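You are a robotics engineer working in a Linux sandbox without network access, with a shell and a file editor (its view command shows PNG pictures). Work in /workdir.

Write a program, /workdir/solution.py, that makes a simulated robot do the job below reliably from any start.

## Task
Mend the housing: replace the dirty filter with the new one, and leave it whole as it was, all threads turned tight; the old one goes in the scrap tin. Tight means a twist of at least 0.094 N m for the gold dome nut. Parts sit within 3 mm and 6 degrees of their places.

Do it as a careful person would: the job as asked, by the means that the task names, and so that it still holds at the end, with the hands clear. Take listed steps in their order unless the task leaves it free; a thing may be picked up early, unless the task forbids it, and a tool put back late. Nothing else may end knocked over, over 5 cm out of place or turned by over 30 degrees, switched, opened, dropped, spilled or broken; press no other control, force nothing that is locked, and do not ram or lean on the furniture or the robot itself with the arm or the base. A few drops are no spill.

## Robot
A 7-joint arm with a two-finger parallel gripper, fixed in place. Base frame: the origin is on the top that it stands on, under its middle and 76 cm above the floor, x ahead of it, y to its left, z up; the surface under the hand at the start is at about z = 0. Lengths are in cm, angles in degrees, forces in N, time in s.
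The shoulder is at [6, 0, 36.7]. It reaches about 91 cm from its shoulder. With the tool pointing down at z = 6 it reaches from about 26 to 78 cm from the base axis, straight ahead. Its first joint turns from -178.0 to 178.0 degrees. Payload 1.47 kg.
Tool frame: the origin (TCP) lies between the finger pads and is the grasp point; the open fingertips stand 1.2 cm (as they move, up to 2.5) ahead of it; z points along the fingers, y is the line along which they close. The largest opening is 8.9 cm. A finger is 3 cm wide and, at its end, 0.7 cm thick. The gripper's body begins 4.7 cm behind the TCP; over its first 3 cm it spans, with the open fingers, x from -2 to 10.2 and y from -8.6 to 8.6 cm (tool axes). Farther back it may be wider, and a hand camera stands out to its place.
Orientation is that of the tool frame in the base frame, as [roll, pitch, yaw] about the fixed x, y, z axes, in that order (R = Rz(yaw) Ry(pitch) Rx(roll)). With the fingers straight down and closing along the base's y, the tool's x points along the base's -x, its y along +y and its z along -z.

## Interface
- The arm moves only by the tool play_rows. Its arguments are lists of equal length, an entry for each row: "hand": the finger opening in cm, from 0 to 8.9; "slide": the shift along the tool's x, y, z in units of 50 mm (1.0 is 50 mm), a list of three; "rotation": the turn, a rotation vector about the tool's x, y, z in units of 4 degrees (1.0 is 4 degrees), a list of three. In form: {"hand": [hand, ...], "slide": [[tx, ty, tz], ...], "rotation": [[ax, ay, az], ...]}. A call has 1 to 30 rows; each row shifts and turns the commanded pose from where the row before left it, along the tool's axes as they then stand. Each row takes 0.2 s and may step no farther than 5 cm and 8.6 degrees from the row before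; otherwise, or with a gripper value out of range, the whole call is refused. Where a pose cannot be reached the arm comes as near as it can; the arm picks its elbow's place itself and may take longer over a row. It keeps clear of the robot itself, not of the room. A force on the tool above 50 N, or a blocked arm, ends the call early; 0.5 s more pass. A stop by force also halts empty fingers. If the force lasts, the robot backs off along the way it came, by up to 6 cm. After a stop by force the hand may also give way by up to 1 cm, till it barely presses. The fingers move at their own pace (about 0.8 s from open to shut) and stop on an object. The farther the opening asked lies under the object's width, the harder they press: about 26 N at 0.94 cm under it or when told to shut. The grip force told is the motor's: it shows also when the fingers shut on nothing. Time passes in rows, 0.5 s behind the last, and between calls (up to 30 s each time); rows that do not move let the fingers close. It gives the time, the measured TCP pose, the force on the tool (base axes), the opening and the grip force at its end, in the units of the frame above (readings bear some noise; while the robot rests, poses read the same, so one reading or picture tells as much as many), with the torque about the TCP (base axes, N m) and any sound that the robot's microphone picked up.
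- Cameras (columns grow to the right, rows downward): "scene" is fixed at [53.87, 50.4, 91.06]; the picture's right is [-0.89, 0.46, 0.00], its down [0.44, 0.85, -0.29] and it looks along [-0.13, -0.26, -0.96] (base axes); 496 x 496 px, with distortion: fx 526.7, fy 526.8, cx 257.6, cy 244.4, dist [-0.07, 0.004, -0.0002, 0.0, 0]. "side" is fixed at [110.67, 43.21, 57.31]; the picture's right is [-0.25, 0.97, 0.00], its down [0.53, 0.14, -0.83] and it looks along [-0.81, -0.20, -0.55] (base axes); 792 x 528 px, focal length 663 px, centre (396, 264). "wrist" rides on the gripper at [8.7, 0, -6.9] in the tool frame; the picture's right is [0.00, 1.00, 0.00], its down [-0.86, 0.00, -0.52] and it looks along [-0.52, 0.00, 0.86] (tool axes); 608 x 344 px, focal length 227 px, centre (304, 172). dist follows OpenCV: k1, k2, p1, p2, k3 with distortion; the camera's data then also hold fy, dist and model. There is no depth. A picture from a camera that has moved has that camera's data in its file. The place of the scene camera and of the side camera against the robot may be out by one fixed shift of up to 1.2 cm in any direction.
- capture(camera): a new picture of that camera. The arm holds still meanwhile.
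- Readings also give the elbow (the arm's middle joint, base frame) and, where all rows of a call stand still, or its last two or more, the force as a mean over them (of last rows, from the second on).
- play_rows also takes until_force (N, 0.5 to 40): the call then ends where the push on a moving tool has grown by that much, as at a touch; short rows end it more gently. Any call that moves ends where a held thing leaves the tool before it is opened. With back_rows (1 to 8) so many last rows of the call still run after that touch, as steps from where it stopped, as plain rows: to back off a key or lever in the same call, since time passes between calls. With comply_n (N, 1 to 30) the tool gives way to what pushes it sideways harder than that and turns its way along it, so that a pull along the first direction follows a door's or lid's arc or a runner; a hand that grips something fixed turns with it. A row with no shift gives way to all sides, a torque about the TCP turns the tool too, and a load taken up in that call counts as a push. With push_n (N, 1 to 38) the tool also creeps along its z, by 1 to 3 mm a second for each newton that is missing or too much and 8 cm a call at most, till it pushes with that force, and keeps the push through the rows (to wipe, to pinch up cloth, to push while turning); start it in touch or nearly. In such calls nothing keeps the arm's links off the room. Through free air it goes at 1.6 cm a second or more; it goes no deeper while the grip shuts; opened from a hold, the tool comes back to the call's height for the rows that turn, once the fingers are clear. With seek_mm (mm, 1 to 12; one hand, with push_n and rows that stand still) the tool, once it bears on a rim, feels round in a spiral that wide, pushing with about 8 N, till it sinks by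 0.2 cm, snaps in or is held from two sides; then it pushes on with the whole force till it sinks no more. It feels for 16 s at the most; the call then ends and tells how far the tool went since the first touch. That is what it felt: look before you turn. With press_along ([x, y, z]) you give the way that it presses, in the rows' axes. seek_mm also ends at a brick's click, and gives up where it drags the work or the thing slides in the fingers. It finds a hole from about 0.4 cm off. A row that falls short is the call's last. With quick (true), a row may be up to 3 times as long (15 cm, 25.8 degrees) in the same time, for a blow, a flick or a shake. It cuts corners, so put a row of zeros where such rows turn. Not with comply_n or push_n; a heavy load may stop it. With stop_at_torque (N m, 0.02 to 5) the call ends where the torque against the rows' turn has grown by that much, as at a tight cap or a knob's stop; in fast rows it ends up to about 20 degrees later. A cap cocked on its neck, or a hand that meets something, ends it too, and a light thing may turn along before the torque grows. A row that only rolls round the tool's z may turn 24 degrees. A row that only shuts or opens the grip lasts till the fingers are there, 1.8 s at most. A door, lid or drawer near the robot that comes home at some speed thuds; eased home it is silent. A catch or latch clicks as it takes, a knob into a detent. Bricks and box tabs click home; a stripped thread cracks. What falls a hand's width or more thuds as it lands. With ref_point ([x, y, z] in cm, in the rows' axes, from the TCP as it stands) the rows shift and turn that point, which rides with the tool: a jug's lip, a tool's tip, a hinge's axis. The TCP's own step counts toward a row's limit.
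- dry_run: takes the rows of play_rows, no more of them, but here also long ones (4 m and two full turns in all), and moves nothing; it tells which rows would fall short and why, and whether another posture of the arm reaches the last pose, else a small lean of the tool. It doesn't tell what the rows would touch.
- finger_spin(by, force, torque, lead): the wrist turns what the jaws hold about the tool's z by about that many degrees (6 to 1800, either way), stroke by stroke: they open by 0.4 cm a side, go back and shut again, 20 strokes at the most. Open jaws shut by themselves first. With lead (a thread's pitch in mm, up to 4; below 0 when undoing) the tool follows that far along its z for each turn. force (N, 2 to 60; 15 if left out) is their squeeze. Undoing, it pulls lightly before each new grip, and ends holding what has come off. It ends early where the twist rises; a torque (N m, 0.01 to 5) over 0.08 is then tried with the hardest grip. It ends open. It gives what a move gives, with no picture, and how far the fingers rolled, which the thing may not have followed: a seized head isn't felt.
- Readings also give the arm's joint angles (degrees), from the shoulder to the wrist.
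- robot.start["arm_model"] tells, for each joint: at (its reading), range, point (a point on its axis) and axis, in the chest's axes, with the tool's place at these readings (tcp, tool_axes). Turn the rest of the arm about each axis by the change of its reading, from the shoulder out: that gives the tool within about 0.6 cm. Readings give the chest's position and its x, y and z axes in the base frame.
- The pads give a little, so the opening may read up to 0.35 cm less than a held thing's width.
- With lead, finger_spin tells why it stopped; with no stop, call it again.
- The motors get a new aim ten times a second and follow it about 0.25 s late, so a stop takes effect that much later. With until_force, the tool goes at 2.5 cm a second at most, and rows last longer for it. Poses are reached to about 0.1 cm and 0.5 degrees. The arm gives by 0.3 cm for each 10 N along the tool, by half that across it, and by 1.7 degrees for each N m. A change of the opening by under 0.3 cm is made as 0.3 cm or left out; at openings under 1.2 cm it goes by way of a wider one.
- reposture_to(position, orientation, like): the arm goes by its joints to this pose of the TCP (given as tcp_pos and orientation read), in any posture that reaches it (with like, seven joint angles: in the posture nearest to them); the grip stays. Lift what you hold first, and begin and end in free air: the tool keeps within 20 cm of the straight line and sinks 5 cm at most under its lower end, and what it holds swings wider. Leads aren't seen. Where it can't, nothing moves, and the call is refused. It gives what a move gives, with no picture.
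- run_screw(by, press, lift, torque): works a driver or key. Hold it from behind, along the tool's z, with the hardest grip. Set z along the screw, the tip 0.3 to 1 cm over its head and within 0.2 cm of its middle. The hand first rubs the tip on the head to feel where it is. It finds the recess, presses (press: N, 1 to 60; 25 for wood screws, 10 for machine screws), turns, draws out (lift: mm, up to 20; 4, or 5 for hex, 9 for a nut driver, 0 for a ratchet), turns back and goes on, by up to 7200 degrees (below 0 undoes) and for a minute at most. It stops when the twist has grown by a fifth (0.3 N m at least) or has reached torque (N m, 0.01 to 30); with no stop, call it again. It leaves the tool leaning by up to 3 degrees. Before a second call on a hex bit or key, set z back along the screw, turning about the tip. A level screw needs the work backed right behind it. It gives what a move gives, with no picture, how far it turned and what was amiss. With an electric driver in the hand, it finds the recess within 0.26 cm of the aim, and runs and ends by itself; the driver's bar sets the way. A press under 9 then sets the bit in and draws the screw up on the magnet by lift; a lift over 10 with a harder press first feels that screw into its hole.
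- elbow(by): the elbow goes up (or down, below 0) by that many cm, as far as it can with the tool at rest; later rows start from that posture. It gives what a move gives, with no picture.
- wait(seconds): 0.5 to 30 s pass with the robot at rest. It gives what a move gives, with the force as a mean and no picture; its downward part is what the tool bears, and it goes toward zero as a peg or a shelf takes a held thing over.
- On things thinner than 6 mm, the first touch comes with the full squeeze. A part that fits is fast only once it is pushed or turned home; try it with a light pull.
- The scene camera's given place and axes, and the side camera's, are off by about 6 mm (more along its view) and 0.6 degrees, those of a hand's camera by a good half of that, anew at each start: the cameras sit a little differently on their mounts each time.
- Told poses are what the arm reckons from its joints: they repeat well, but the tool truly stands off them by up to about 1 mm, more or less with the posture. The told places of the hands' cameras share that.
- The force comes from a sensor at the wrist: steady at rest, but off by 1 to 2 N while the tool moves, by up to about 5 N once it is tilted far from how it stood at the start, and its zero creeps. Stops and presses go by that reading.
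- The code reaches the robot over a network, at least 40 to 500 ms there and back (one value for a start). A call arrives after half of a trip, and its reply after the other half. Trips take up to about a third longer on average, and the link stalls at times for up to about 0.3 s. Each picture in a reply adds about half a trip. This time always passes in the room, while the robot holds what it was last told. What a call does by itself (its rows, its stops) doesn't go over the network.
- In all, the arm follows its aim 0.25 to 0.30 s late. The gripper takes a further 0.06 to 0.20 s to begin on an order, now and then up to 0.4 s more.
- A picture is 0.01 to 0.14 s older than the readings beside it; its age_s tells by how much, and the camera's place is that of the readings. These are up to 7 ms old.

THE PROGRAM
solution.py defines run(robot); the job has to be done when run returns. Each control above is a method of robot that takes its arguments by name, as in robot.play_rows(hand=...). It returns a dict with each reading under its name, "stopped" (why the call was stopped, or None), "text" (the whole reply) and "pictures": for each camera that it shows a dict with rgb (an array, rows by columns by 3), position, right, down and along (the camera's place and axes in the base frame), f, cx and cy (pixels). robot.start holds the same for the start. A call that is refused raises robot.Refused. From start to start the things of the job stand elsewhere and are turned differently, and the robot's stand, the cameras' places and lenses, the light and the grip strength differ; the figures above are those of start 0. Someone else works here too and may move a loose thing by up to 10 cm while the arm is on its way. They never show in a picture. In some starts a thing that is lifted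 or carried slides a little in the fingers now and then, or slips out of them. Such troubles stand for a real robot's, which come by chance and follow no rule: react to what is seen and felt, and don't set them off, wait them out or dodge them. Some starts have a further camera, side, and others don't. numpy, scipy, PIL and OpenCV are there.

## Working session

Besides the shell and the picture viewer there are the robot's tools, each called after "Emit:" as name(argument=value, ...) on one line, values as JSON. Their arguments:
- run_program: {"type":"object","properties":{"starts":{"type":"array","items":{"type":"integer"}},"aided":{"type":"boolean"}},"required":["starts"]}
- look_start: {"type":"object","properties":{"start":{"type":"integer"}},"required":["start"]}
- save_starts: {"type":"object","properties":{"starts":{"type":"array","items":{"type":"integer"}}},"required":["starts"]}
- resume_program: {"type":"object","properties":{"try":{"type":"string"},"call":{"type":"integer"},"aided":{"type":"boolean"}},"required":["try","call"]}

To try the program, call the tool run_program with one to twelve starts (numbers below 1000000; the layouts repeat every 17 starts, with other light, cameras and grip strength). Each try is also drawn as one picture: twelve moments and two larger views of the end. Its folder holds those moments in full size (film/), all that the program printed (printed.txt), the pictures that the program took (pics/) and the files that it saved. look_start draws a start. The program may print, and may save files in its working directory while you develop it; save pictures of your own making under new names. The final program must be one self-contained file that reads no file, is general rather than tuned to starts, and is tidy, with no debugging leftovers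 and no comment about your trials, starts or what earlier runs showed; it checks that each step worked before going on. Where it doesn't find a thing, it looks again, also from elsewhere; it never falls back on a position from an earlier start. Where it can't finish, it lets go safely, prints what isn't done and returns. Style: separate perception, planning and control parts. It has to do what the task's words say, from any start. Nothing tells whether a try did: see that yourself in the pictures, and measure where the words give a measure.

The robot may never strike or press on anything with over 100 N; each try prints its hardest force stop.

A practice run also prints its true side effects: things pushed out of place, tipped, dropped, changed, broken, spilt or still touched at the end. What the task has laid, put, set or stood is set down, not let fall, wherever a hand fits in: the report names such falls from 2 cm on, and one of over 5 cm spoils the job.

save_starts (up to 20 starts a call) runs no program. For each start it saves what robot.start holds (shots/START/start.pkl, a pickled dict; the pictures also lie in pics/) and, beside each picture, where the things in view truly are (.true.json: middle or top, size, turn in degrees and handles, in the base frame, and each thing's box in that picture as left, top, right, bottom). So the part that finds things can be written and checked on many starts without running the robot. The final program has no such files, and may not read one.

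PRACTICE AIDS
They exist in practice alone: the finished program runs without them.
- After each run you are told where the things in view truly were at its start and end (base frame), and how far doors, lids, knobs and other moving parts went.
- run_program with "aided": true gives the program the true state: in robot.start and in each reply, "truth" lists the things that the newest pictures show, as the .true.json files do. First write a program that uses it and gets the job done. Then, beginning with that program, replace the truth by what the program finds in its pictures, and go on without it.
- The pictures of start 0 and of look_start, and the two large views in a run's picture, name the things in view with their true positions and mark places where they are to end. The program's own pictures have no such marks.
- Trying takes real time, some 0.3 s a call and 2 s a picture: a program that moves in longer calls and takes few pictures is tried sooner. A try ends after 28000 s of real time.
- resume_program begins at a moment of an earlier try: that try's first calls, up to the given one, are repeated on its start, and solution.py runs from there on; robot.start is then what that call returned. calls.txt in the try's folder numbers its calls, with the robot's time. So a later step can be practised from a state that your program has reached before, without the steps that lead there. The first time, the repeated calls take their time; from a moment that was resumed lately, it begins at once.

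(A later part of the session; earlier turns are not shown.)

```bash
cd /workdir && ls . src dev && wc -l src/* && cat dev/mk.sh && cat src/0_head.py
```

```text
.:
__pycache__
dev
pics
runs
shots
solution.py
src
start0
v

dev:
ba.py
base.py
diff.py
e1.py
e10.py
e11.py
e12.py
e13.py
e2.py
e20.py
e3.py
e4.py
e5.py
e6.py
e7.py
e8.py
e9.py
lib.py
mk.sh
pre.py
sheet.py
t1.py
t2.py
t3.py
t4.py
t5.py
t6.py
t7.py
vis.py
wrap.py

src:
0_head.py
1_see.py
2_plan.py
3_arm.py
4_job.py
  161 src/0_head.py
  334 src/1_see.py
  209 src/2_plan.py
  182 src/3_arm.py
  528 src/4_job.py
 1414 total
cd /workdir; if [ "$1" = final ]; then cat src/*.py > solution.py; else cat src/*.py dev/wrap.py > solution.py; fi; python3 -m py_compile solution.py && wc -l solution.py
"""Replace the oil filter of an engine side cover.

The file has four parts: the shapes of things, perception, planning and control.
Lengths are in cm, angles in degrees, forces in N and torques in N m.
"""
from dataclasses import dataclass, field, replace

import cv2
import numpy as np
from scipy.optimize import least_squares
from scipy.sparse.csgraph import dijkstra
from scipy.spatial.transform import Rotation


# ======================================================================================
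# Geometry and the shapes of things
# ======================================================================================

UP = np.array([0.0, 0.0, 1.0])


def turn(axes, degrees):
    return Rotation.from_euler(axes, degrees, degrees=True).as_matrix()


def wrap(angle, period=360.0):
    return (angle + period / 2) % period - period / 2


def azimuth(vector):
    return float(np.degrees(np.arctan2(vector[1], vector[0])))


def at_height(point, z):
    return np.array([point[0], point[1], z], float)


def apart(a, b):
    """Distance seen from above."""
    return np.linalg.norm(np.asarray(a)[..., :2] - np.asarray(b)[..., :2], axis=-1)


def ring(radius, z, count=32, x=0.0, phase=0.0):
    angles = np.radians(phase) + np.arange(count) * 2 * np.pi / count
    return np.c_[x + radius * np.cos(angles), radius * np.sin(angles), np.full(count, z)]


def level_grid(centre, half, step):
    """A square of points on a level plane; rows run along y and columns along x."""
    count = int(round(half / step))
    x, y = np.meshgrid(*[np.arange(-count, count + 1) * step] * 2)
    return centre + np.stack([x, y, 0 * x], -1)


def hand_axes(heading, pitch=0.0):
    """The tool pointing down, its camera toward `heading` and raised by `pitch`."""
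    return turn("z", heading) @ np.diag([1.0, -1.0, -1.0]) @ turn("y", pitch)


def heading_of(R):
    return azimuth(R[:, 1]) + 90


@dataclass
class Pose:
    p: np.ndarray
    R: np.ndarray = field(default_factory=lambda: np.eye(3))

    def __call__(self, points):
        return np.asarray(points, float) @ self.R.T + self.p

    def __matmul__(self, other):
        return Pose(self(other.p), self.R @ other.R)

    def inverse(self):
        return Pose(-self.R.T @ self.p, self.R.T)

    def shifted(self, vector):
        return Pose(self.p + vector, self.R)

    @property
    def yaw(self):
        return azimuth(self.R[:, 0])

    @property
    def tilt(self):
        return float(np.degrees(np.arccos(np.clip(self.R[2, 2], -1, 1))))


@dataclass
class Slab:
    """A level rectangle: the pose of its middle and half of its sides."""
    pose: Pose
    half: np.ndarray

    def inset(self, points):
        """How far points lie inside it, seen from above."""
        return np.min(self.half - np.abs(self.pose.inverse()(points)[..., :2]), -1)


@dataclass
class Shape:
    """A part, with its origin in its middle and its z along its axis. It is gripped along y."""
    name: str
    solids: list          # the corner points of each convex piece
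    circles: list         # (x, z, radius) of the round edges on its top
    footprint: list       # (x, radius) of discs that cover it from above
    colour: str
    height: float
    width: float          # between the fingers
    opening: float        # of the fingers that go round it
    hang: float           # of its middle under the TCP when it is held upright
    side_hang: float      # the same when it is held lying
    period: float         # the turn after which it can be gripped the same way; 0 if round

    @property
    def corners(self):
        return np.vstack(self.solids)


# The cover's frame has its origin on the bore's axis, level with the tops of the seven
# bolt bosses, and its x toward the big dome.
BOSSES = np.array([(-1.2, 4.83, 0), (-1.2, -4.83, 0), (5.79, 6.21, 0), (5.79, -6.21, 0),
                   (14.0, 5.52, 0), (14.0, -5.52, 0), (16.8, 0, 0)])
BOSS_HOLE, BOSS_RADIUS = 0.33, 0.65
STUDS = (-3.6, 3.6)
THREAD_PITCH = 0.125

# Heights in the cover's frame.
BENCH_Z, BOARD_Z, MAT_Z, PLATE_Z = -2.72, -1.52, -1.32, 0.1
TIN_FLOOR_Z, TIN_RIM_Z = -1.12, 1.48
BORE_FLOOR_Z, CAP_SEAT_Z, NUT_SEAT_Z, CAP_TOP_Z, STUD_TOP_Z = 0.28, 3.08, 4.68, 4.73, 5.58

# The cover as upright cylinders: (x, y, top, radius).
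COVER_BULK = np.array(
    [(x, 0, STUD_TOP_Z, 0.45) for x in STUDS] + [(x, 0, CAP_SEAT_Z, 0.9) for x in STUDS]
    + [(0, 0, CAP_SEAT_Z, 2.6), (10.6, 0, 1.8, 5.3), (10.6, 0, 2.8, 4.2)]
    + [(x, 0, PLATE_Z, 4.5 + 0.15 * x) for x in np.linspace(0, 10.6, 5)]
    + [(*boss, BOSS_RADIUS) for boss in BOSSES])
MAT_MIDDLE, MAT_HALF = np.array([5.7, 0, MAT_Z]), np.array([11.4, 7.5])
BOARD_HALF = np.array([25.5, 11.5])

NUT = Shape(
    "nut",
    [np.vstack([ring(0.73, -0.8, 6, phase=30), ring(0.73, 0.05, 6, phase=30)]
               + [ring(0.61 * np.cos(a), 0.18 + 0.61 * np.sin(a), 16)
                  for a in np.radians([0, 22, 44, 66, 85])])],
    [], [(0, 0.8)], "gold",
    height=1.6, width=1.3, opening=2.8, hang=1.95, side_hang=2.1, period=60)
CAP = Shape(
    "cap",
    [np.vstack([ring(2.58, -0.8, 48), ring(2.58, 0.58, 48), ring(2.44, 0.85, 48)])]
    + [np.vstack([ring(0.89, -0.8, 24, x), ring(0.89, 0.79, 24, x)]) for x in STUDS],
    [(x, 0.79, r) for x in STUDS for r in (0.445, 0.89)], [(0, 2.6)] + [(x, 0.9) for x in STUDS],
    "grey", height=1.6, width=5.2, opening=7.0, hang=1.65, side_hang=0.0, period=180)
NEW_FILTER = Shape(
    "new filter", [np.vstack([ring(1.87, -2.0, 48), ring(1.87, 2.0, 48)])],
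    [(0, 2.0, 1.87), (0, 2.02, 0.84)], [(0, 1.9)], "gold",
    height=4.0, width=3.8, opening=5.5, hang=3.4, side_hang=1.2, period=0)
OLD_FILTER = replace(NEW_FILTER, name="dirty filter", colour="dark")
```

```bash
cd /workdir && cat src/1_see.py
```

```text
# ======================================================================================
# Perception
# ======================================================================================

class View:
    """A picture and its camera. `mount` corrects the camera's told place and axes."""

    def __init__(self, picture, mount=np.zeros(6)):
        self.picture = picture
        self.rgb = picture["rgb"]
        red, green, blue = np.moveaxis(self.rgb.astype(np.float32), 2, 0)
        light = (red + green + blue) / 3
        # Lightness, goldness (about nil on wood) and redness, for the light around each pixel.
        self.colour = np.dstack([light, 2.5 * (0.73 * green - blue), 1.5 * (red - green)])
        self.colour /= cv2.GaussianBlur(light, (0, 0), 8)[..., None] + 20
        self.remount(mount)

    def remount(self, mount):
        axes = np.array([self.picture[k] for k in ("right", "down", "along")], float).T
        told = Pose(np.array(self.picture["position"], float), Rotation.from_matrix(axes).as_matrix())
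        self.camera = told @ Pose(mount[:3], Rotation.from_rotvec(mount[3:]).as_matrix())

    def project(self, points):
        pic = self.picture
        local = (points - self.camera.p) @ self.camera.R
        depth = np.maximum(local[..., 2], 1e-3)
        x, y = local[..., 0] / depth, local[..., 1] / depth
        if pic.get("dist") is not None:
            k1, k2, p1, p2, k3 = pic["dist"]
            r2 = np.minimum(x * x + y * y, 1.5)
            gain = 1 + r2 * (k1 + r2 * (k2 + r2 * k3))
            x, y = (x * gain + 2 * p1 * x * y + p2 * (r2 + 2 * x * x),
                    y * gain + 2 * p2 * x * y + p1 * (r2 + 2 * y * y))
        return np.stack([pic["cx"] - 0.5 + pic["f"] * x,
                         pic["cy"] - 0.5 + pic.get("fy", pic["f"]) * y], -1)

    def shows(self, points, margin=0):
        pixels = self.project(points)
        size = np.array(self.rgb.shape[1::-1])
        return np.all((pixels >= margin) & (pixels <= size - 1 - margin), -1)

    def sample(self, points, image):
        return read_pixels(image, self.project(points))


def read_pixels(image, pixels):
    pixels = np.clip(pixels, -10, 10000).astype(np.float32)
    return cv2.remap(image, pixels[..., 0], pixels[..., 1], cv2.INTER_LINEAR,
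                     borderMode=cv2.BORDER_REPLICATE)


# ---- The cover, by its bolt bosses ---------------------------------------------------

def boss_likeness(view, grid, step):
    """How much each point of a level grid looks like the middle of a boss."""
    r = np.linalg.norm(level_grid(np.zeros(3), 0.88, step), axis=-1)
    soft = max(0.08, 1.5 * step)
    template = (np.clip((r - BOSS_HOLE) / soft + 0.5, 0, 1)
                * np.clip((BOSS_RADIUS - r) / soft + 0.5, 0, 1))
    mask = (r < 0.84).astype(np.float32)
    template = ((template - template[mask > 0].mean()) * mask).astype(np.float32)
    grey = view.sample(grid, view.rgb.astype(np.float32).mean(2))
    mean = cv2.filter2D(grey, -1, mask / mask.sum())
    variance = cv2.filter2D(grey * grey, -1, mask / mask.sum()) - mean * mean
    likeness = cv2.filter2D(grey, -1, template / np.linalg.norm(template))
    return likeness / np.sqrt((np.maximum(variance, 0) + 36) * mask.sum()) * view.shows(grid, 3)


def search_cover(view, centre, half):
    """The best place for the pattern of bosses in a square, as (score, pose)."""
    grid = level_grid(centre, half, 0.1)
    likeness = np.maximum(boss_likeness(view, grid, 0.1), 0)
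    likeness = cv2.blur(cv2.dilate(likeness, np.ones((5, 5))), (3, 3))[::2, ::2]
    grid, pad, size = grid[::2, ::2], 60, len(likeness)
    padded = np.pad(likeness, pad)
    middle = np.array([8.0, 0, 0])
    best = (0.0, None)
    for yaw in np.arange(-180, 180, 1.5):
        R = turn("z", yaw)
        shifts = np.rint((BOSSES - middle) @ R.T / 0.2).astype(int) + pad
        total = sum(padded[j:j + size, i:i + size] for i, j, _ in shifts) / len(BOSSES)
        if total.max() > best[0]:
            cell = np.unravel_index(total.argmax(), total.shape)
            best = (float(total.max()), Pose(grid[cell] - R @ middle, R))
    return best


def sight_bosses(view, cover, reach):
    """(boss, pixel) for each boss that shows within `reach` of where it is expected."""
    step, rim, sightings = 0.04, 22, []
    for boss in BOSSES:
        if not view.shows(cover(boss), 12):
            continue
        grid = level_grid(cover(boss), reach + rim * step, step)
        likeness = boss_likeness(view, grid, step)[rim:-rim, rim:-rim]
        j, i = np.unravel_index(likeness.argmax(), likeness.shape)
        if likeness[j, i] < 0.62 or min(i, j) == 0 or max(i, j) == len(likeness) - 1:
            continue
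        fine = [0.5 * (a - c) / (a - 2 * b + c - 1e-9)
                for a, b, c in (likeness[j, i - 1:i + 2], likeness[j - 1:j + 2, i])]
        sightings.append((boss, view.project(grid[j + rim, i + rim] + step * np.r_[fine, 0])))
    return sightings


def track_cover(view, cover, reach=0.7):
    """The cover's pose from one calibrated view, or None if too few bosses agree."""
    sightings = sight_bosses(view, cover, reach)
    if len(sightings) < 3:
        return None
    bosses, pixels = map(np.array, zip(*sightings))

    def pose(x):
        return Pose(at_height(x, cover.p[2]), turn("z", x[2]))

    fit = least_squares(lambda x: (view.project(pose(x)(bosses)) - pixels).ravel(),
                        [*cover.p[:2], cover.yaw], loss="soft_l1", f_scale=0.3)
    agreeing = np.linalg.norm(fit.fun.reshape(-1, 2), axis=1) < 1.0
    return pose(fit.x) if agreeing.sum() >= 3 else None


def calibrate(views, cover):
    """The hand camera's mount and the cover's pose that explain all views, or None."""
    def pose(x):
        return Pose(x[6:9], turn("z", x[9]))

    def misses(x, sightings):
        rows = []
        for view, seen in zip(views, sightings):
            view.remount(x[:6])
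            rows += [view.project(pose(x)(boss)) - pixel for boss, pixel in seen]
        return np.concatenate(rows + [x[:3] * 0.3, x[3:6] * 15])

    x = np.r_[np.zeros(6), cover.p, cover.yaw]
    for reach in (1.3, 0.6, 0.3):
        sightings = [sight_bosses(view, pose(x), reach) for view in views]
        if sum(map(len, sightings)) < 2.5 * len(views):
            return None
        x = least_squares(misses, x, args=(sightings,), loss="soft_l1", f_scale=0.3).x
        misses(x, sightings)
    confirmed = sum(len(seen) >= 2 for seen in sightings)
    return (x[:6], pose(x)) if confirmed >= len(views) - 1 else None


# ---- Loose parts, by their edges -----------------------------------------------------

def visible_edges(shape, pose, view):
    """Points on the part's edges in its own frame: places, tangents, and which are outline."""
    flat = [view.project(pose(solid)).astype(np.float32) for solid in shape.solids]
    hulls = [cv2.convexHull(f, returnPoints=False).ravel() for f in flat]
    places, tangents = [], []
    for k, (solid, hull) in enumerate(zip(shape.solids, hulls)):
        corners = solid[np.r_[hull, hull[0]]]
        run = np.r_[0, np.cumsum(np.linalg.norm(np.diff(flat[k][np.r_[hull, hull[0]]], axis=0), axis=1))]
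        count = int(np.clip(run[-1] / 3, 30, 80))
        for s in (np.arange(count) + 0.5) * run[-1] / count:
            i = min(np.searchsorted(run, s) - 1, len(hull) - 1)
            side = corners[i + 1] - corners[i]
            place = corners[i] + side * (s - run[i]) / (run[i + 1] - run[i] + 1e-9)
            pixel = tuple(map(float, view.project(pose(place))))
            if all(cv2.pointPolygonTest(flat[m][hulls[m]], pixel, False) < 0
                   for m in range(len(flat)) if m != k):
                places.append(place)
                tangents.append(side / np.linalg.norm(side))
    outline = len(places)
    eye = pose.inverse()(view.camera.p)
    for x, z, radius in shape.circles:
        if eye[2] - z > 0.15 * np.linalg.norm(eye):
            places += list(ring(radius, z, 20, x))
            tangents += list(ring(1, 0, 20, phase=90))
    return np.array(places), np.array(tangents), np.arange(len(places)) < outline


def edge_support(shape, edges, view, image, span, places, rotations):
    """For each of many poses, how well the picture's edges follow the part's (0 to 1)."""
    points, tangents, outline = edges
    world = points @ rotations.transpose(0, 2, 1) + places[:, None]
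    pixels = view.project(world)
    along = view.project(world + 0.05 * tangents @ rotations.transpose(0, 2, 1)) - pixels
    along *= span / (np.linalg.norm(along, axis=-1, keepdims=True) + 1e-9)
    outward = np.stack([along[..., 1], -along[..., 0]], -1)
    step = read_pixels(image, pixels - outward) - read_pixels(image, pixels + outward)
    drift = read_pixels(image, pixels - along) - read_pixels(image, pixels + along)
    strength = np.linalg.norm(step, axis=-1) - np.linalg.norm(drift, axis=-1)
    if shape.colour == "gold":
        strength = np.where(outline, step[..., 1] + 0.3 * strength, strength)
    return np.mean(strength / (np.abs(strength) + 0.3), axis=1)


def fit_part(shape, views, guess, shift, twist, frame=np.eye(3), rounds=12):
    """Refine a part's pose till its edges lie on those in the pictures: (support, pose).

    `shift` and `twist` tell how far off the guess may be along and about the axes of `frame`.
    """
    random = np.random.default_rng(0)
    spread = np.r_[shift, np.radians(twist)]
    free = spread > 0
    mean, scatter = np.zeros(free.sum()), np.eye(free.sum())

    def poses(samples):
        offsets = np.zeros((len(samples), 6))
        offsets[:, free] = samples * spread[free]
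        return (guess.p + offsets[:, :3] @ frame.T,
                Rotation.from_rotvec(offsets[:, 3:] @ frame.T).as_matrix() @ guess.R)

    def best_pose():
        places, rotations = poses(mean[None])
        return Pose(places[0], rotations[0])

    for index in range(rounds):
        if index % 3 == 0:
            blur, span = (1.6, 2.2) if index == 0 else (0.7, 1.1)
            looks = [(visible_edges(shape, best_pose(), view), view,
                      cv2.GaussianBlur(view.colour, (0, 0), blur), span) for view in views]
        samples = random.multivariate_normal(mean, scatter, 100 * free.sum())
        support = np.mean([edge_support(shape, *look, *poses(samples)) for look in looks], axis=0)
        elite = samples[np.argsort(0.004 * (samples ** 2).sum(1) - support)[:len(samples) // 12]]
        mean, scatter = elite.mean(0), 0.25 * scatter + np.cov(elite.T)
    support = np.mean([edge_support(shape, *look, *poses(mean[None])) for look in looks])
    return float(support), best_pose()


def has_colour(shape, rgb):
    red, green, blue = np.moveaxis(np.asarray(rgb, np.float32) + 2, -1, 0)
    if shape.colour == "gold":
        return (blue < 0.62 * green) & (green > 0.6 * red)
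    if shape.colour == "grey":
        return (blue > 0.8 * red) & (green > 65)
    return (green < 85) & (red < 1.7 * green) & (red > green)


def colour_share(shape, view, points):
    """The share of the points at which the picture has the part's colour."""
    return float(has_colour(shape, view.sample(points[None], view.rgb)).mean())


def lying(heading):
    """A part on its side, with its top end toward `heading`."""
    return turn("yz", [90, heading])


def search_part(shape, view, centre, half, ground, keep=4):
    """The likeliest poses of a part that rests on `ground(points)` near `centre`."""
    step = 0.15 if shape is NUT else 0.3
    ways = [(turn("z", yaw), shape.height / 2) for yaw in np.arange(0, shape.period or 1, 15)]
    if shape is not CAP:
        ways += [(lying(heading), shape.width / 2) for heading in range(0, 360, 20)]
    floor = level_grid(centre, half, step)
    floor[..., 2] = ground(floor)
    coloured = has_colour(shape, cv2.GaussianBlur(view.rgb, (0, 0), 1.0)).astype(np.float32)
    image = cv2.GaussianBlur(view.colour, (0, 0), 1.4)
    found = []
    for R, height in ways:
        grid = floor + height * UP
        share = cv2.blur(view.sample(grid, coloured), (int(0.7 * shape.width / step) | 1,) * 2)
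        places = grid[(share > 0.55) & view.shows(grid, 5)]
        tiles = np.floor(places[:, 0] / 8) * 1000 + np.floor(places[:, 1] / 8)
        for tile in np.unique(tiles):
            batch = places[tiles == tile]
            edges = [e[::2] for e in visible_edges(shape, Pose(batch.mean(0), R), view)]
            support = edge_support(shape, edges, view, image, 2.0, batch, R[None])
            found += [(support[i], Pose(batch[i], R)) for i in np.argsort(-support)[:30]]
    chosen = []
    for _, pose in sorted(found, key=lambda entry: -entry[0]):
        if not any(apart(pose.p, other.p) < shape.width and pose.R[:, 2] @ other.R[:, 2] > 0.5
                   for other in chosen):
            chosen.append(pose)
            if len(chosen) == keep:
                break
    return chosen


def fit_loose_part(shape, views, guess, ground):
    """(support, pose) of a part seen from several sides; one that rests flat is put flat."""
    support, pose = fit_part(shape, views, guess, (0.4, 0.4, 0.6), (9, 9, 10))
    if pose.tilt < 14:
        flat = Pose(at_height(pose.p, ground(pose.p) + shape.height / 2), turn("z", pose.yaw))
    else:
        flat = Pose(at_height(pose.p, ground(pose.p) + shape.width / 2), lying(azimuth(pose.R[:, 2])))
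    if abs(flat.p[2] - pose.p[2]) < 0.6 and flat.R[:, 2] @ pose.R[:, 2] > 0.93:
        flat_support, flat = fit_part(shape, views, flat, (0.3, 0.3, 0), (0, 0, 8))
        if flat_support > support - 0.05:
            return max(support, flat_support), flat
    return support, pose


def filter_in_bore(shape, view, seat):
    """Whether the top of that filter shows where it stands out of the bore."""
    top = replace(shape, solids=[np.vstack([ring(1.87, 1.6, 48), ring(1.87, 2.0, 48)])])
    support, pose = fit_part(top, [view], seat, (0.2, 0.2, 0), (0, 0, 0))
    return support > 0.25 and colour_share(shape, view, pose(ring(1.35, 2.0))) > 0.6


def grommet_shows(view, pose):
    """Whether the new filter's top end, by that pose, has the black rubber ring."""
    return colour_share(NEW_FILTER, view, pose(ring(0.66, 2.02))) < 0.5


# ---- The board and the tin, by their colours -----------------------------------------

def largest_slab(mask, grid, yaw):
    """The rectangle round the biggest patch of a mask, its x nearest to `yaw`; or None."""
    mask = cv2.morphologyEx(mask.astype(np.uint8), cv2.MORPH_OPEN, np.ones((3, 3)))
    count, labels, stats, _ = cv2.connectedComponentsWithStats(mask)
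    if count < 2:
        return None
    points = grid[labels == 1 + stats[1:, cv2.CC_STAT_AREA].argmax()]
    R = turn("z", yaw + wrap(cv2.minAreaRect(points[:, :2].astype(np.float32))[2] - yaw, 90))
    low, high = (points @ R).min(0), (points @ R).max(0)
    return Slab(Pose(R @ (low + high) / 2, R), (high - low)[:2] / 2)


def find_tin(view, cover):
    """The rim of the red tin, or None."""
    grid = level_grid(cover([8, 0, TIN_RIM_Z]), 40, 0.2)
    red, green, _ = np.moveaxis(view.sample(grid, view.rgb).astype(np.float32), -1, 0)
    tin = largest_slab((red > 1.7 * green + 8) & view.shows(grid), grid, cover.yaw)
    return tin if tin and 4 < tin.half.min() and tin.half.max() < 7 else None


def find_board(view, cover):
    """The top of the wooden board that the cover lies on, or None."""
    middle = cover([4, 0, BOARD_Z])
    grid = level_grid(middle, 38, 0.25)
    rgb = view.sample(grid, cv2.GaussianBlur(view.rgb, (0, 0), 1.0)).astype(np.float32) + 2
    warmth = np.log(rgb[..., 0] / rgb[..., 2])
    wooden = (warmth > 0.3) & (rgb[..., 1] > 0.65 * rgb[..., 0]) & view.shows(grid)
    near = wooden & (apart(grid, middle) < 14)
    if near.sum() < 200:
        return None
    wooden &= warmth > np.median(warmth[near]) - 0.11
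    wooden &= rgb[..., 1] > 0.68 * np.median(rgb[near][:, 1])
    return largest_slab(wooden, grid, cover.yaw)
```

```bash
cd /workdir && cat src/2_plan.py
```

```text
# ======================================================================================
# Planning
# ======================================================================================

SHOULDER = np.array([6.0, 0.0, 0.0])
HALF_STROKE = 120          # of the last joint, either side of its middle
FINGER_REACH = 2.55
TIPPING_PITCH = 60         # lifts a lying part past its balance, so that it settles upright


class Trouble(Exception):
    """A step did not work and cannot be put right."""


@dataclass(eq=False)
class Part:
    """A loose thing of the job. Off the housing, `pose` is where it was last seen or put."""
    shape: Shape
    seat: Pose             # its place on the housing, in the cover's frame
    mounted: bool = True
    pose: Pose = None


def new_part(shape, foot, x=0.0, mounted=True):
    return Part(shape, Pose(np.array([x, 0, foot + shape.height / 2])), mounted)


@dataclass
class Workplace:
    """What is known of the bench."""
    parts: list
    cover: Pose = None
    board: Slab = None
    mat: Slab = None
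    tin: Slab = None

    def level(self, z):
        return self.cover.p[2] + z

    def seat(self, part):
        return self.cover @ part.seat

    def pose_of(self, part):
        return self.seat(part) if part.mounted else part.pose

    def cylinders(self, leave_out):
        """The cover and the parts as upright cylinders (middle of the top, radius)."""
        things = list(zip(self.cover(COVER_BULK[:, :3]), COVER_BULK[:, 3]))
        for part in self.parts:
            pose = self.pose_of(part)
            if part is not leave_out and pose is not None:
                top = pose(part.shape.corners)[:, 2].max()
                things += [(at_height(pose([x, 0, 0]), top), radius * (1.5 if pose.tilt > 20 else 1))
                           for x, radius in part.shape.footprint]
        return things

    def ground(self, points, margin=0.0, leave_out=None):
        """The height of the tallest thing within `margin` of each point."""
        # The leaflet leans on its stand behind the board; the robot has its own stand.
        behind = -self.board.pose.inverse()(points)[..., 1] - self.board.half[1] + margin
        in_tin = self.tin.inset(points)
        layers = [(behind > 2, self.level(BENCH_Z) + (behind - 2) / 0.59),
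                  (apart(points, np.zeros(2)) < 19 + margin, 12.0),
                  (self.board.inset(points) > -margin, self.level(BOARD_Z)),
                  (self.mat.inset(points) > -margin, self.level(MAT_Z)),
                  (in_tin > 0, self.level(TIN_FLOOR_Z)),
                  (np.abs(in_tin - 0.2) < margin + 0.2, self.level(TIN_RIM_Z))]
        layers += [(apart(points, top) < radius + margin, top[2])
                   for top, radius in self.cylinders(leave_out)]
        height = np.full(points.shape[:-1], self.level(BENCH_Z))
        for covered, top in layers:
            height = np.where(covered, np.maximum(height, top), height)
        return height


def bearing(point):
    """The heading at which the last joint stands in its middle."""
    return azimuth(point - SHOULDER)


def hand_boxes(opening):
    """The hand in the tool frame: (least x, most x, half width, most z, least z)."""
    half = opening / 2
    return [(-1.1, 1.1, half + 0.8, FINGER_REACH - 0.1, 0.5), (-1.5, 1.5, half + 2.4, 0.0, -2.0),
            (-2.0, 2.0, half + 4.2, -2.0, -4.7), (-2.2, 10.5, 8.6, -4.7, -8.0),
            (-5.0, 12.0, 8.6, -8.0, -12.0), (-5.5, 5.5, 5.5, -12.0, -30.0)]


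def hand_points(opening):
    """Points all over the hand, in the tool frame."""
    points = []
    for x0, x1, half, front, back in hand_boxes(opening):
        axes = [np.linspace(a, b, int(abs(b - a) / 1.6) + 2) for a, b in ((x0, x1), (-half, half))]
        points.append(np.stack(np.meshgrid(*axes, [front, back]), -1).reshape(-1, 3))
    return np.vstack(points)


def hand_cost(place, tool, opening, part):
    """Low where the hand is clear of things and the arm is at ease."""
    points = tool(hand_points(opening))
    touching, close = (max(0.0, np.max(place.ground(points, margin, part) - points[:, 2]))
                       for margin in (0.4, 1.5))
    twisted = abs(wrap(heading_of(tool.R) - bearing(tool.p)))
    cramped = max(0.0, 27 - apart(tool.p, SHOULDER))
    return (60 * touching + 4 * close + 0.02 * twisted + 0.6 * max(0.0, twisted - HALF_STROKE)
            + 2 * cramped)


def grasps(shape, pose):
    """The tool's poses for taking a part; the first has the camera toward its x or its top end."""
    if pose.tilt < 45:
        return [Pose(pose([0, 0, shape.hang]), pose.R @ hand_axes(spin))
                for spin in np.arange(0, 360, shape.period or 15)]
    along = azimuth(pose.R[:, 2])
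    return [Pose(pose.p + shape.side_hang * UP, hand_axes(along + flip)) for flip in (0, 180)]


def plan_grasp(place, part):
    options = grasps(part.shape, place.pose_of(part))
    if part.mounted:
        return options[0]
    costs = [hand_cost(place, tool, part.shape.opening, part) for tool in options]
    if len(options) == 2:
        costs[1] += 15      # the cap keeps its way round, and a lying part can be stood up at once
    return options[int(np.argmin(costs))]


def plan_parking(place, part, held, source, pitch=0.0, reserved=()):
    """The tool's pose for setting a held part down on the bare board, near `source`."""
    shape, board = part.shape, place.board
    things = place.cylinders(part) + list(reserved)
    spots = board.pose(level_grid(np.zeros(3), 26, 1.3).reshape(-1, 3))
    best_cost, best = np.inf, None
    for spot in sorted(spots[board.inset(spots) > 3.2], key=lambda s: apart(s, source)):
        if apart(spot, source) > best_cost:
            break
        for heading in board.pose.yaw + np.arange(0, 360, 15 if pitch else 30):
            R = hand_axes(heading, pitch)
            pose = Pose(np.zeros(3), R @ held.R)
            pose = pose.shifted(spot - pose(shape.corners)[:, 2].min() * UP)
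            if any(min(board.inset(c) - 0.6, -place.mat.inset(c), -place.tin.inset(c) - 1,
                       min(apart(c, top) - radius for top, radius in things) - 1.2) < r + 0.5
                   for c, r in [(pose([x, 0, 0]), r) for x, r in shape.footprint]):
                continue
            tool = Pose(pose.p - R @ held.p, R)
            cost = apart(spot, source) + hand_cost(place, tool, shape.opening, part)
            if pitch:
                cost += 2 * max(0.0, 30 - apart(tool([0, 0, -25]), SHOULDER))
            if cost < best_cost:
                best_cost, best = cost, tool
    if best is None:
        raise Trouble(f"there is no room on the board for the {shape.name}")
    return best


def plan_route(place, part, held, start, end):
    """TCP points that carry a part from over `start` to over `end`, as low as things allow.

    A part that slips out of the fingers comes to least harm from low over a level top, so the
    route goes round tall things, and rather on the leaflet's side than along the bench's edge.
    """
    shape, step = part.shape, 0.25
    corners = held(shape.corners)
    discs = [(apart(corners, np.zeros(2)).max(), corners[:, 2].max())]
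    discs += [(np.hypot(max(-x0, x1), half), front) for x0, x1, half, front, _ in hand_boxes(shape.width)[:3]]
    grid = place.cover(level_grid(np.array([4.0, 0, 0]), 42, step))
    needed = np.max([place.ground(grid, radius + 0.6, part) + depth + 0.7 for radius, depth in discs], axis=0)
    needed = np.maximum(needed, place.level(STUD_TOP_Z + 1.3) - 4.7)
    fall = needed - corners[:, 2].max() - place.level(BOARD_Z)
    edgeward = np.clip(place.board.pose.inverse()(grid)[..., 1] / 5 + 1.2, 0.6, 2.5)
    risk = 1 + edgeward * np.maximum(fall - 1.5, 0) + 3 * np.clip(1.5 - place.board.inset(grid), 0, 3)

    def look_up(table, points):
        cells = (place.cover.inverse()(points)[..., :2] - [4, 0]) / step + len(table) // 2
        cells = np.clip(np.rint(cells).astype(int), 0, len(table) - 1)
        return table[cells[..., 1], cells[..., 0]]

    nodes = place.cover(level_grid(np.zeros(3), 36, 3.0).reshape(-1, 3))
    nodes = np.vstack([start, end, nodes[place.board.inset(nodes) > 0]])
    lengths = apart(nodes[:, None], nodes[None])
    first, second = np.nonzero((lengths < 13) | (np.arange(len(nodes)) < 2)[:, None])
    shares = np.linspace(0.02, 0.98, 25)[None, :, None]
    samples = nodes[first, None] * (1 - shares) + nodes[second, None] * shares
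    costs = np.zeros_like(lengths)
    costs[first, second] = lengths[first, second] * look_up(risk, samples).mean(1) + 1.0
    toward_end = dijkstra(costs, directed=False, indices=1, return_predecessors=True)[1]

    points, node = [nodes[0]], 0
    while node != 1:
        onward = toward_end[node]
        points += list(np.linspace(nodes[node], nodes[onward], int(lengths[node, onward] / 0.4) + 2)[1:])
        node = onward
    points = np.array(points)
    run = np.r_[0, np.cumsum(apart(points[1:], points[:-1]))]
    points[:, 2] = np.max(look_up(needed, points)[None] - 2.5 * np.abs(run[:, None] - run[None]), axis=1)
    return points


def plan_insertion(shape, held, goal, heading):
    """The tool's pose that brings a part, `held` in the tool frame, upright to `goal`."""
    axis = held.R[:, 2]
    pitch = np.degrees(np.arctan2(axis[0], -axis[2]))
    pitch = pitch if abs(pitch) > 2.5 else 0.0
    if shape is CAP:
        heading += wrap(goal.yaw - azimuth(hand_axes(heading, pitch) @ held.R[:, 0]), 180)
    R = hand_axes(heading, pitch)
    return Pose(goal.p - R @ held.p, R)
```

```bash
cd /workdir && cat src/3_arm.py; cat dev/wrap.py
```

```text
# ======================================================================================
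# Control: the arm
# ======================================================================================

class Lost(Exception):
    """A part is not, or no longer, in the hand or where it was expected."""


class Arm:
    """Moves the tool and keeps track of its commanded pose, `aim`."""

    def __init__(self, robot):
        self.robot = robot
        self.reading = robot.start
        self.opening = min(8.9, robot.start["width"])
        self.load = None            # the shape between the fingers
        self.aim = self.tool

    # ---- Readings

    @property
    def tool(self):
        return Pose(np.array(self.reading["tcp_pos"], float), turn("xyz", self.reading["orientation"]))

    @property
    def width(self):
        return self.reading["width"]

    @property
    def push(self):
        """The upward force on the tool."""
        return self.reading["wrist_force"][2]

    @property
    def heading(self):
        return self.reachable_heading(self.aim)

    @staticmethod
    def reachable_heading(pose):
        """The pose's heading, counted so that the last joint gets there within its range."""
        return bearing(pose.p) + wrap(heading_of(pose.R) - bearing(pose.p))

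    def twist(self, samples):
        """The mean torque against a clockwise turn."""
        values = []
        for _ in range(samples):
            self.reading = self.robot.wait(seconds=0.5)
            values.append(self.reading["ft_torque"][2])
        return float(np.mean(values))

    # ---- Moves

    def play(self, rows, **stops):
        """Play (opening, slide, rotation) rows; True if they were not played to the end."""
        for first in range(0, len(rows), 30):
            hand, slide, rotation = zip(*rows[first:first + 30])
            self.reading = self.robot.play_rows(
                hand=[float(h) for h in hand],
                slide=(np.array(slide, float) / 5).tolist(),
                rotation=(np.array(rotation, float) / 4).tolist(), **stops)
            if self.reading["stopped"] or "out of reach" in self.reading["text"]:
                return True
        return False

    def follow(self, points, R, step=3.0, touch=None):
        """Go along a line of points while turning to R; True if `touch` stopped the move."""
        start, end = self.aim, Pose(np.array(points[-1], float), R)
        line = np.vstack([start.p, points])
        run = np.r_[0, np.cumsum(np.linalg.norm(np.diff(line, axis=0), axis=1) + 1e-9)]
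        headings = np.array([self.reachable_heading(pose) for pose in (start, end)])
        leans = np.array([Rotation.from_matrix(hand_axes(h).T @ pose.R).as_rotvec(degrees=True)
                          for h, pose in zip(headings, (start, end))])
        swing = abs(headings[1] - headings[0]) + np.linalg.norm(leans[1] - leans[0])
        count = int(np.ceil(max(run[-1] / step, swing / (4.0 if self.load else 7.5))))
        rows, pose = [], start
        for share in np.arange(1, count + 1) / count:
            mix = np.array([1 - share, share])
            onward = Pose(np.array([np.interp(share * run[-1], run, column) for column in line.T]),
                          hand_axes(mix @ headings) @ Rotation.from_rotvec(mix @ leans, degrees=True).as_matrix())
            row = pose.inverse() @ onward
            rows.append((self.opening, row.p, Rotation.from_matrix(row.R).as_rotvec(degrees=True)))
            pose = onward
        stopped = self.play(rows, **({"until_force": touch} if touch else {}))
        touched = stopped and touch is not None and "force" in (self.reading["stopped"] or "")
        if touched:
            along = (end.p - start.p) / run[-1]
            self.aim = Pose(start.p + along * ((self.tool.p - start.p) @ along), R)
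        elif stopped or np.linalg.norm(self.tool.p - end.p) > 1.0:
            self.aim = self.tool
            self.check_load()
            raise Trouble(f"the arm fell short ({self.reading['stopped'] or 'out of reach'})")
        else:
            self.aim = end
        self.check_load()
        return touched

    def move(self, pose, step=3.0, touch=None):
        return self.follow([pose.p], pose.R, step, touch)

    def move_z(self, z, step=3.0, touch=None):
        return self.move(Pose(at_height(self.aim.p, z), self.aim.R), step, touch)

    def rise(self, z, step=3.0):
        if z > self.aim.p[2] + 0.1:
            self.move_z(z, step)

    def travel(self, pose):
        """Go up to the pose's height if need be, across, and down to it."""
        self.rise(pose.p[2])
        self.move(Pose(at_height(pose.p, self.aim.p[2]), pose.R))
        if self.aim.p[2] > pose.p[2] + 0.1:
            self.move(pose)

    def settle(self, pose, step=3.0):
        """Go to a pose in free air and correct what the arm misses it by."""
        self.move(pose, step)
        for _ in range(2):
            miss = self.tool.p - pose.p
            turned = np.degrees(Rotation.from_matrix(pose.R.T @ self.tool.R).magnitude())
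            if np.linalg.norm(miss) < 0.11 and turned < 0.8:
                return
            self.aim = Pose(self.aim.p + 0.6 * miss, self.tool.R if turned > 0.8 else pose.R)
            self.follow([pose.p + 0.4 * UP, pose.p], pose.R, 0.4)

    def roll(self, angle, step=24.0, **stops):
        """Turn about the tool's axis, anticlockwise from above; True if it was stopped."""
        count = int(np.ceil(abs(angle) / step - 1e-6))
        if count == 0:
            return False
        stopped = self.play([(self.opening, (0, 0, 0), (0, 0, -angle / count))] * count, **stops)
        if stopped:
            angle = heading_of(self.tool.R) - self.heading
        self.aim = Pose(self.aim.p, self.aim.R @ turn("z", -angle))
        self.check_load()
        return stopped

    # ---- Fingers

    def set_fingers(self, opening):
        self.opening, self.load = opening, None
        self.play([(opening, (0, 0, 0), (0, 0, 0))] * 2)

    def grip(self, shape):
        """Close the fingers hard on a part."""
        self.set_fingers(max(0.0, shape.width - 1.3))
        if not -0.35 < self.width - shape.width < 0.35:
            raise Lost(f"the fingers did not close on the {shape.name}")
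        self.load = shape

    def check_load(self):
        if self.load and (self.width < self.load.width - 0.5 or self.reading["grasp_force"] < 3):
            shape, self.load = self.load, None
            raise Lost(f"the {shape.name} slipped out of the fingers")

    # ---- Posture

    def square_up(self):
        """Bring the arm back into one upright plane if its elbow has strayed from it."""
        angles, aim = self.reading["joint angles"], self.aim
        middle = bearing(aim.p) - self.heading
        if abs(angles[2]) < 50 and abs(angles[6] - middle) < 20:
            return
        model, chest = self.robot.start["arm_model"], np.array(self.reading["chest position"])

        def misses(angles):
            tool = Pose(np.array(model["tcp"], float), np.array(model["tool_axes"], float).T)
            for axis, point, angle, told in reversed(list(zip(model["axis"], model["point"], angles, model["at"]))):
                R = Rotation.from_rotvec(np.array(axis) * (angle - told), degrees=True).as_matrix()
                tool = Pose(point - R @ point, R) @ tool
            return np.r_[tool.p + chest - aim.p, 0.1 * angles[2],
                         20 * Rotation.from_matrix(tool.R.T @ aim.R).as_rotvec()]

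        like = least_squares(misses, [bearing(aim.p), 0, 0, 140, 0, 35, middle]).x
        try:
            self.reading = self.robot.reposture_to(
                position=aim.p.tolist(), like=like.tolist(),
                orientation=Rotation.from_matrix(aim.R).as_euler("xyz", degrees=True).tolist())
        except self.robot.Refused:
            return      # the arm can work on as it stands
        self.aim = self.tool



# ---- development logger ----
import pickle as _pk, inspect as _in, traceback as _tb
_LOG = open('log.txt', 'w'); _SH = []
def _say(*a): print(*a, file=_LOG, flush=True)
def _who(): return '>'.join(f.function for f in _in.stack(0)[2:9][::-1] if f.function not in ('<lambda>', 'run', '_run0', 'play', '<module>', 'g','call','_run_code','_run_module_as_main'))[-44:]
class _R:
    def __init__(s, r): s.r = r; s.start = r.start; s.Refused = r.Refused; s.n = 0; s.last = r.start
    def __getattr__(s, k):
        def call(**kw):
            rep = getattr(s.r, k)(**kw); s.n += 1
            if k == 'capture':
                rep['tcp'] = s.last; rep['tag'] = _who(); rep['mount'] = _JOB[0].eyes.mount.copy(); _SH.append(rep)
                _say(s.n, 'PIC', len(_SH) - 1, _who(), ' ; '.join(f"{t['name'].split()[-1] if 'filter' not in t['name'][-6:] else t['name'][:3]} {t['centre']} y{t['yaw']:.0f} t{t['tilt']}" for t in rep.get('truth') or [] if any(n in t['name'] for n in ('nut', 'cap', 'new', 'dirty', 'side cover'))))
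            else:
                s.last = rep
                ex = ' | '.join(l for l in rep['text'].split('\n') if l.split(':')[0] not in ('t','tcp_pos','orientation','wrist_force','ft_torque','width','grasp_force','joint angles','elbow','chest position','chest axes','mean force') and 'joints allow' not in l)
                _say(s.n, k[:4], _who(), rep['t'], rep['tcp_pos'], rep['orientation'], 'F', rep['wrist_force'], 'T', rep['ft_torque'][2], 'w', rep['width'], 'J', [round(j) for j in rep['joint angles']], ex[:200])
            return rep
        return call
_JOB = []
_init0 = Job.__init__
def _init(s, r): _init0(s, r); _JOB.append(s)
Job.__init__ = _init
_fit0 = fit_part
def fit_part(shape, views, guess, *a, **k):
    r = _fit0(shape, views, guess, *a, **k); _say('   fit', shape.name, len(views), round(r[0], 2), r[1].p.round(2), 'y', round(r[1].yaw, 1), 't', round(r[1].tilt, 1), 'from', guess.p.round(2)); return r
_tc0 = track_cover
def track_cover(*a, **k):
    r = _tc0(*a, **k); _say('   cover', r and (r.p.round(2), round(r.yaw, 2))); return r
_run0 = run
def run(robot):
    try: _run0(_R(robot))
    except Exception: print(_tb.format_exc())
    _pk.dump(_SH, open('shots.pkl', 'wb')); j = _JOB[0]; _say('mount', j.eyes.mount.round(3))
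```

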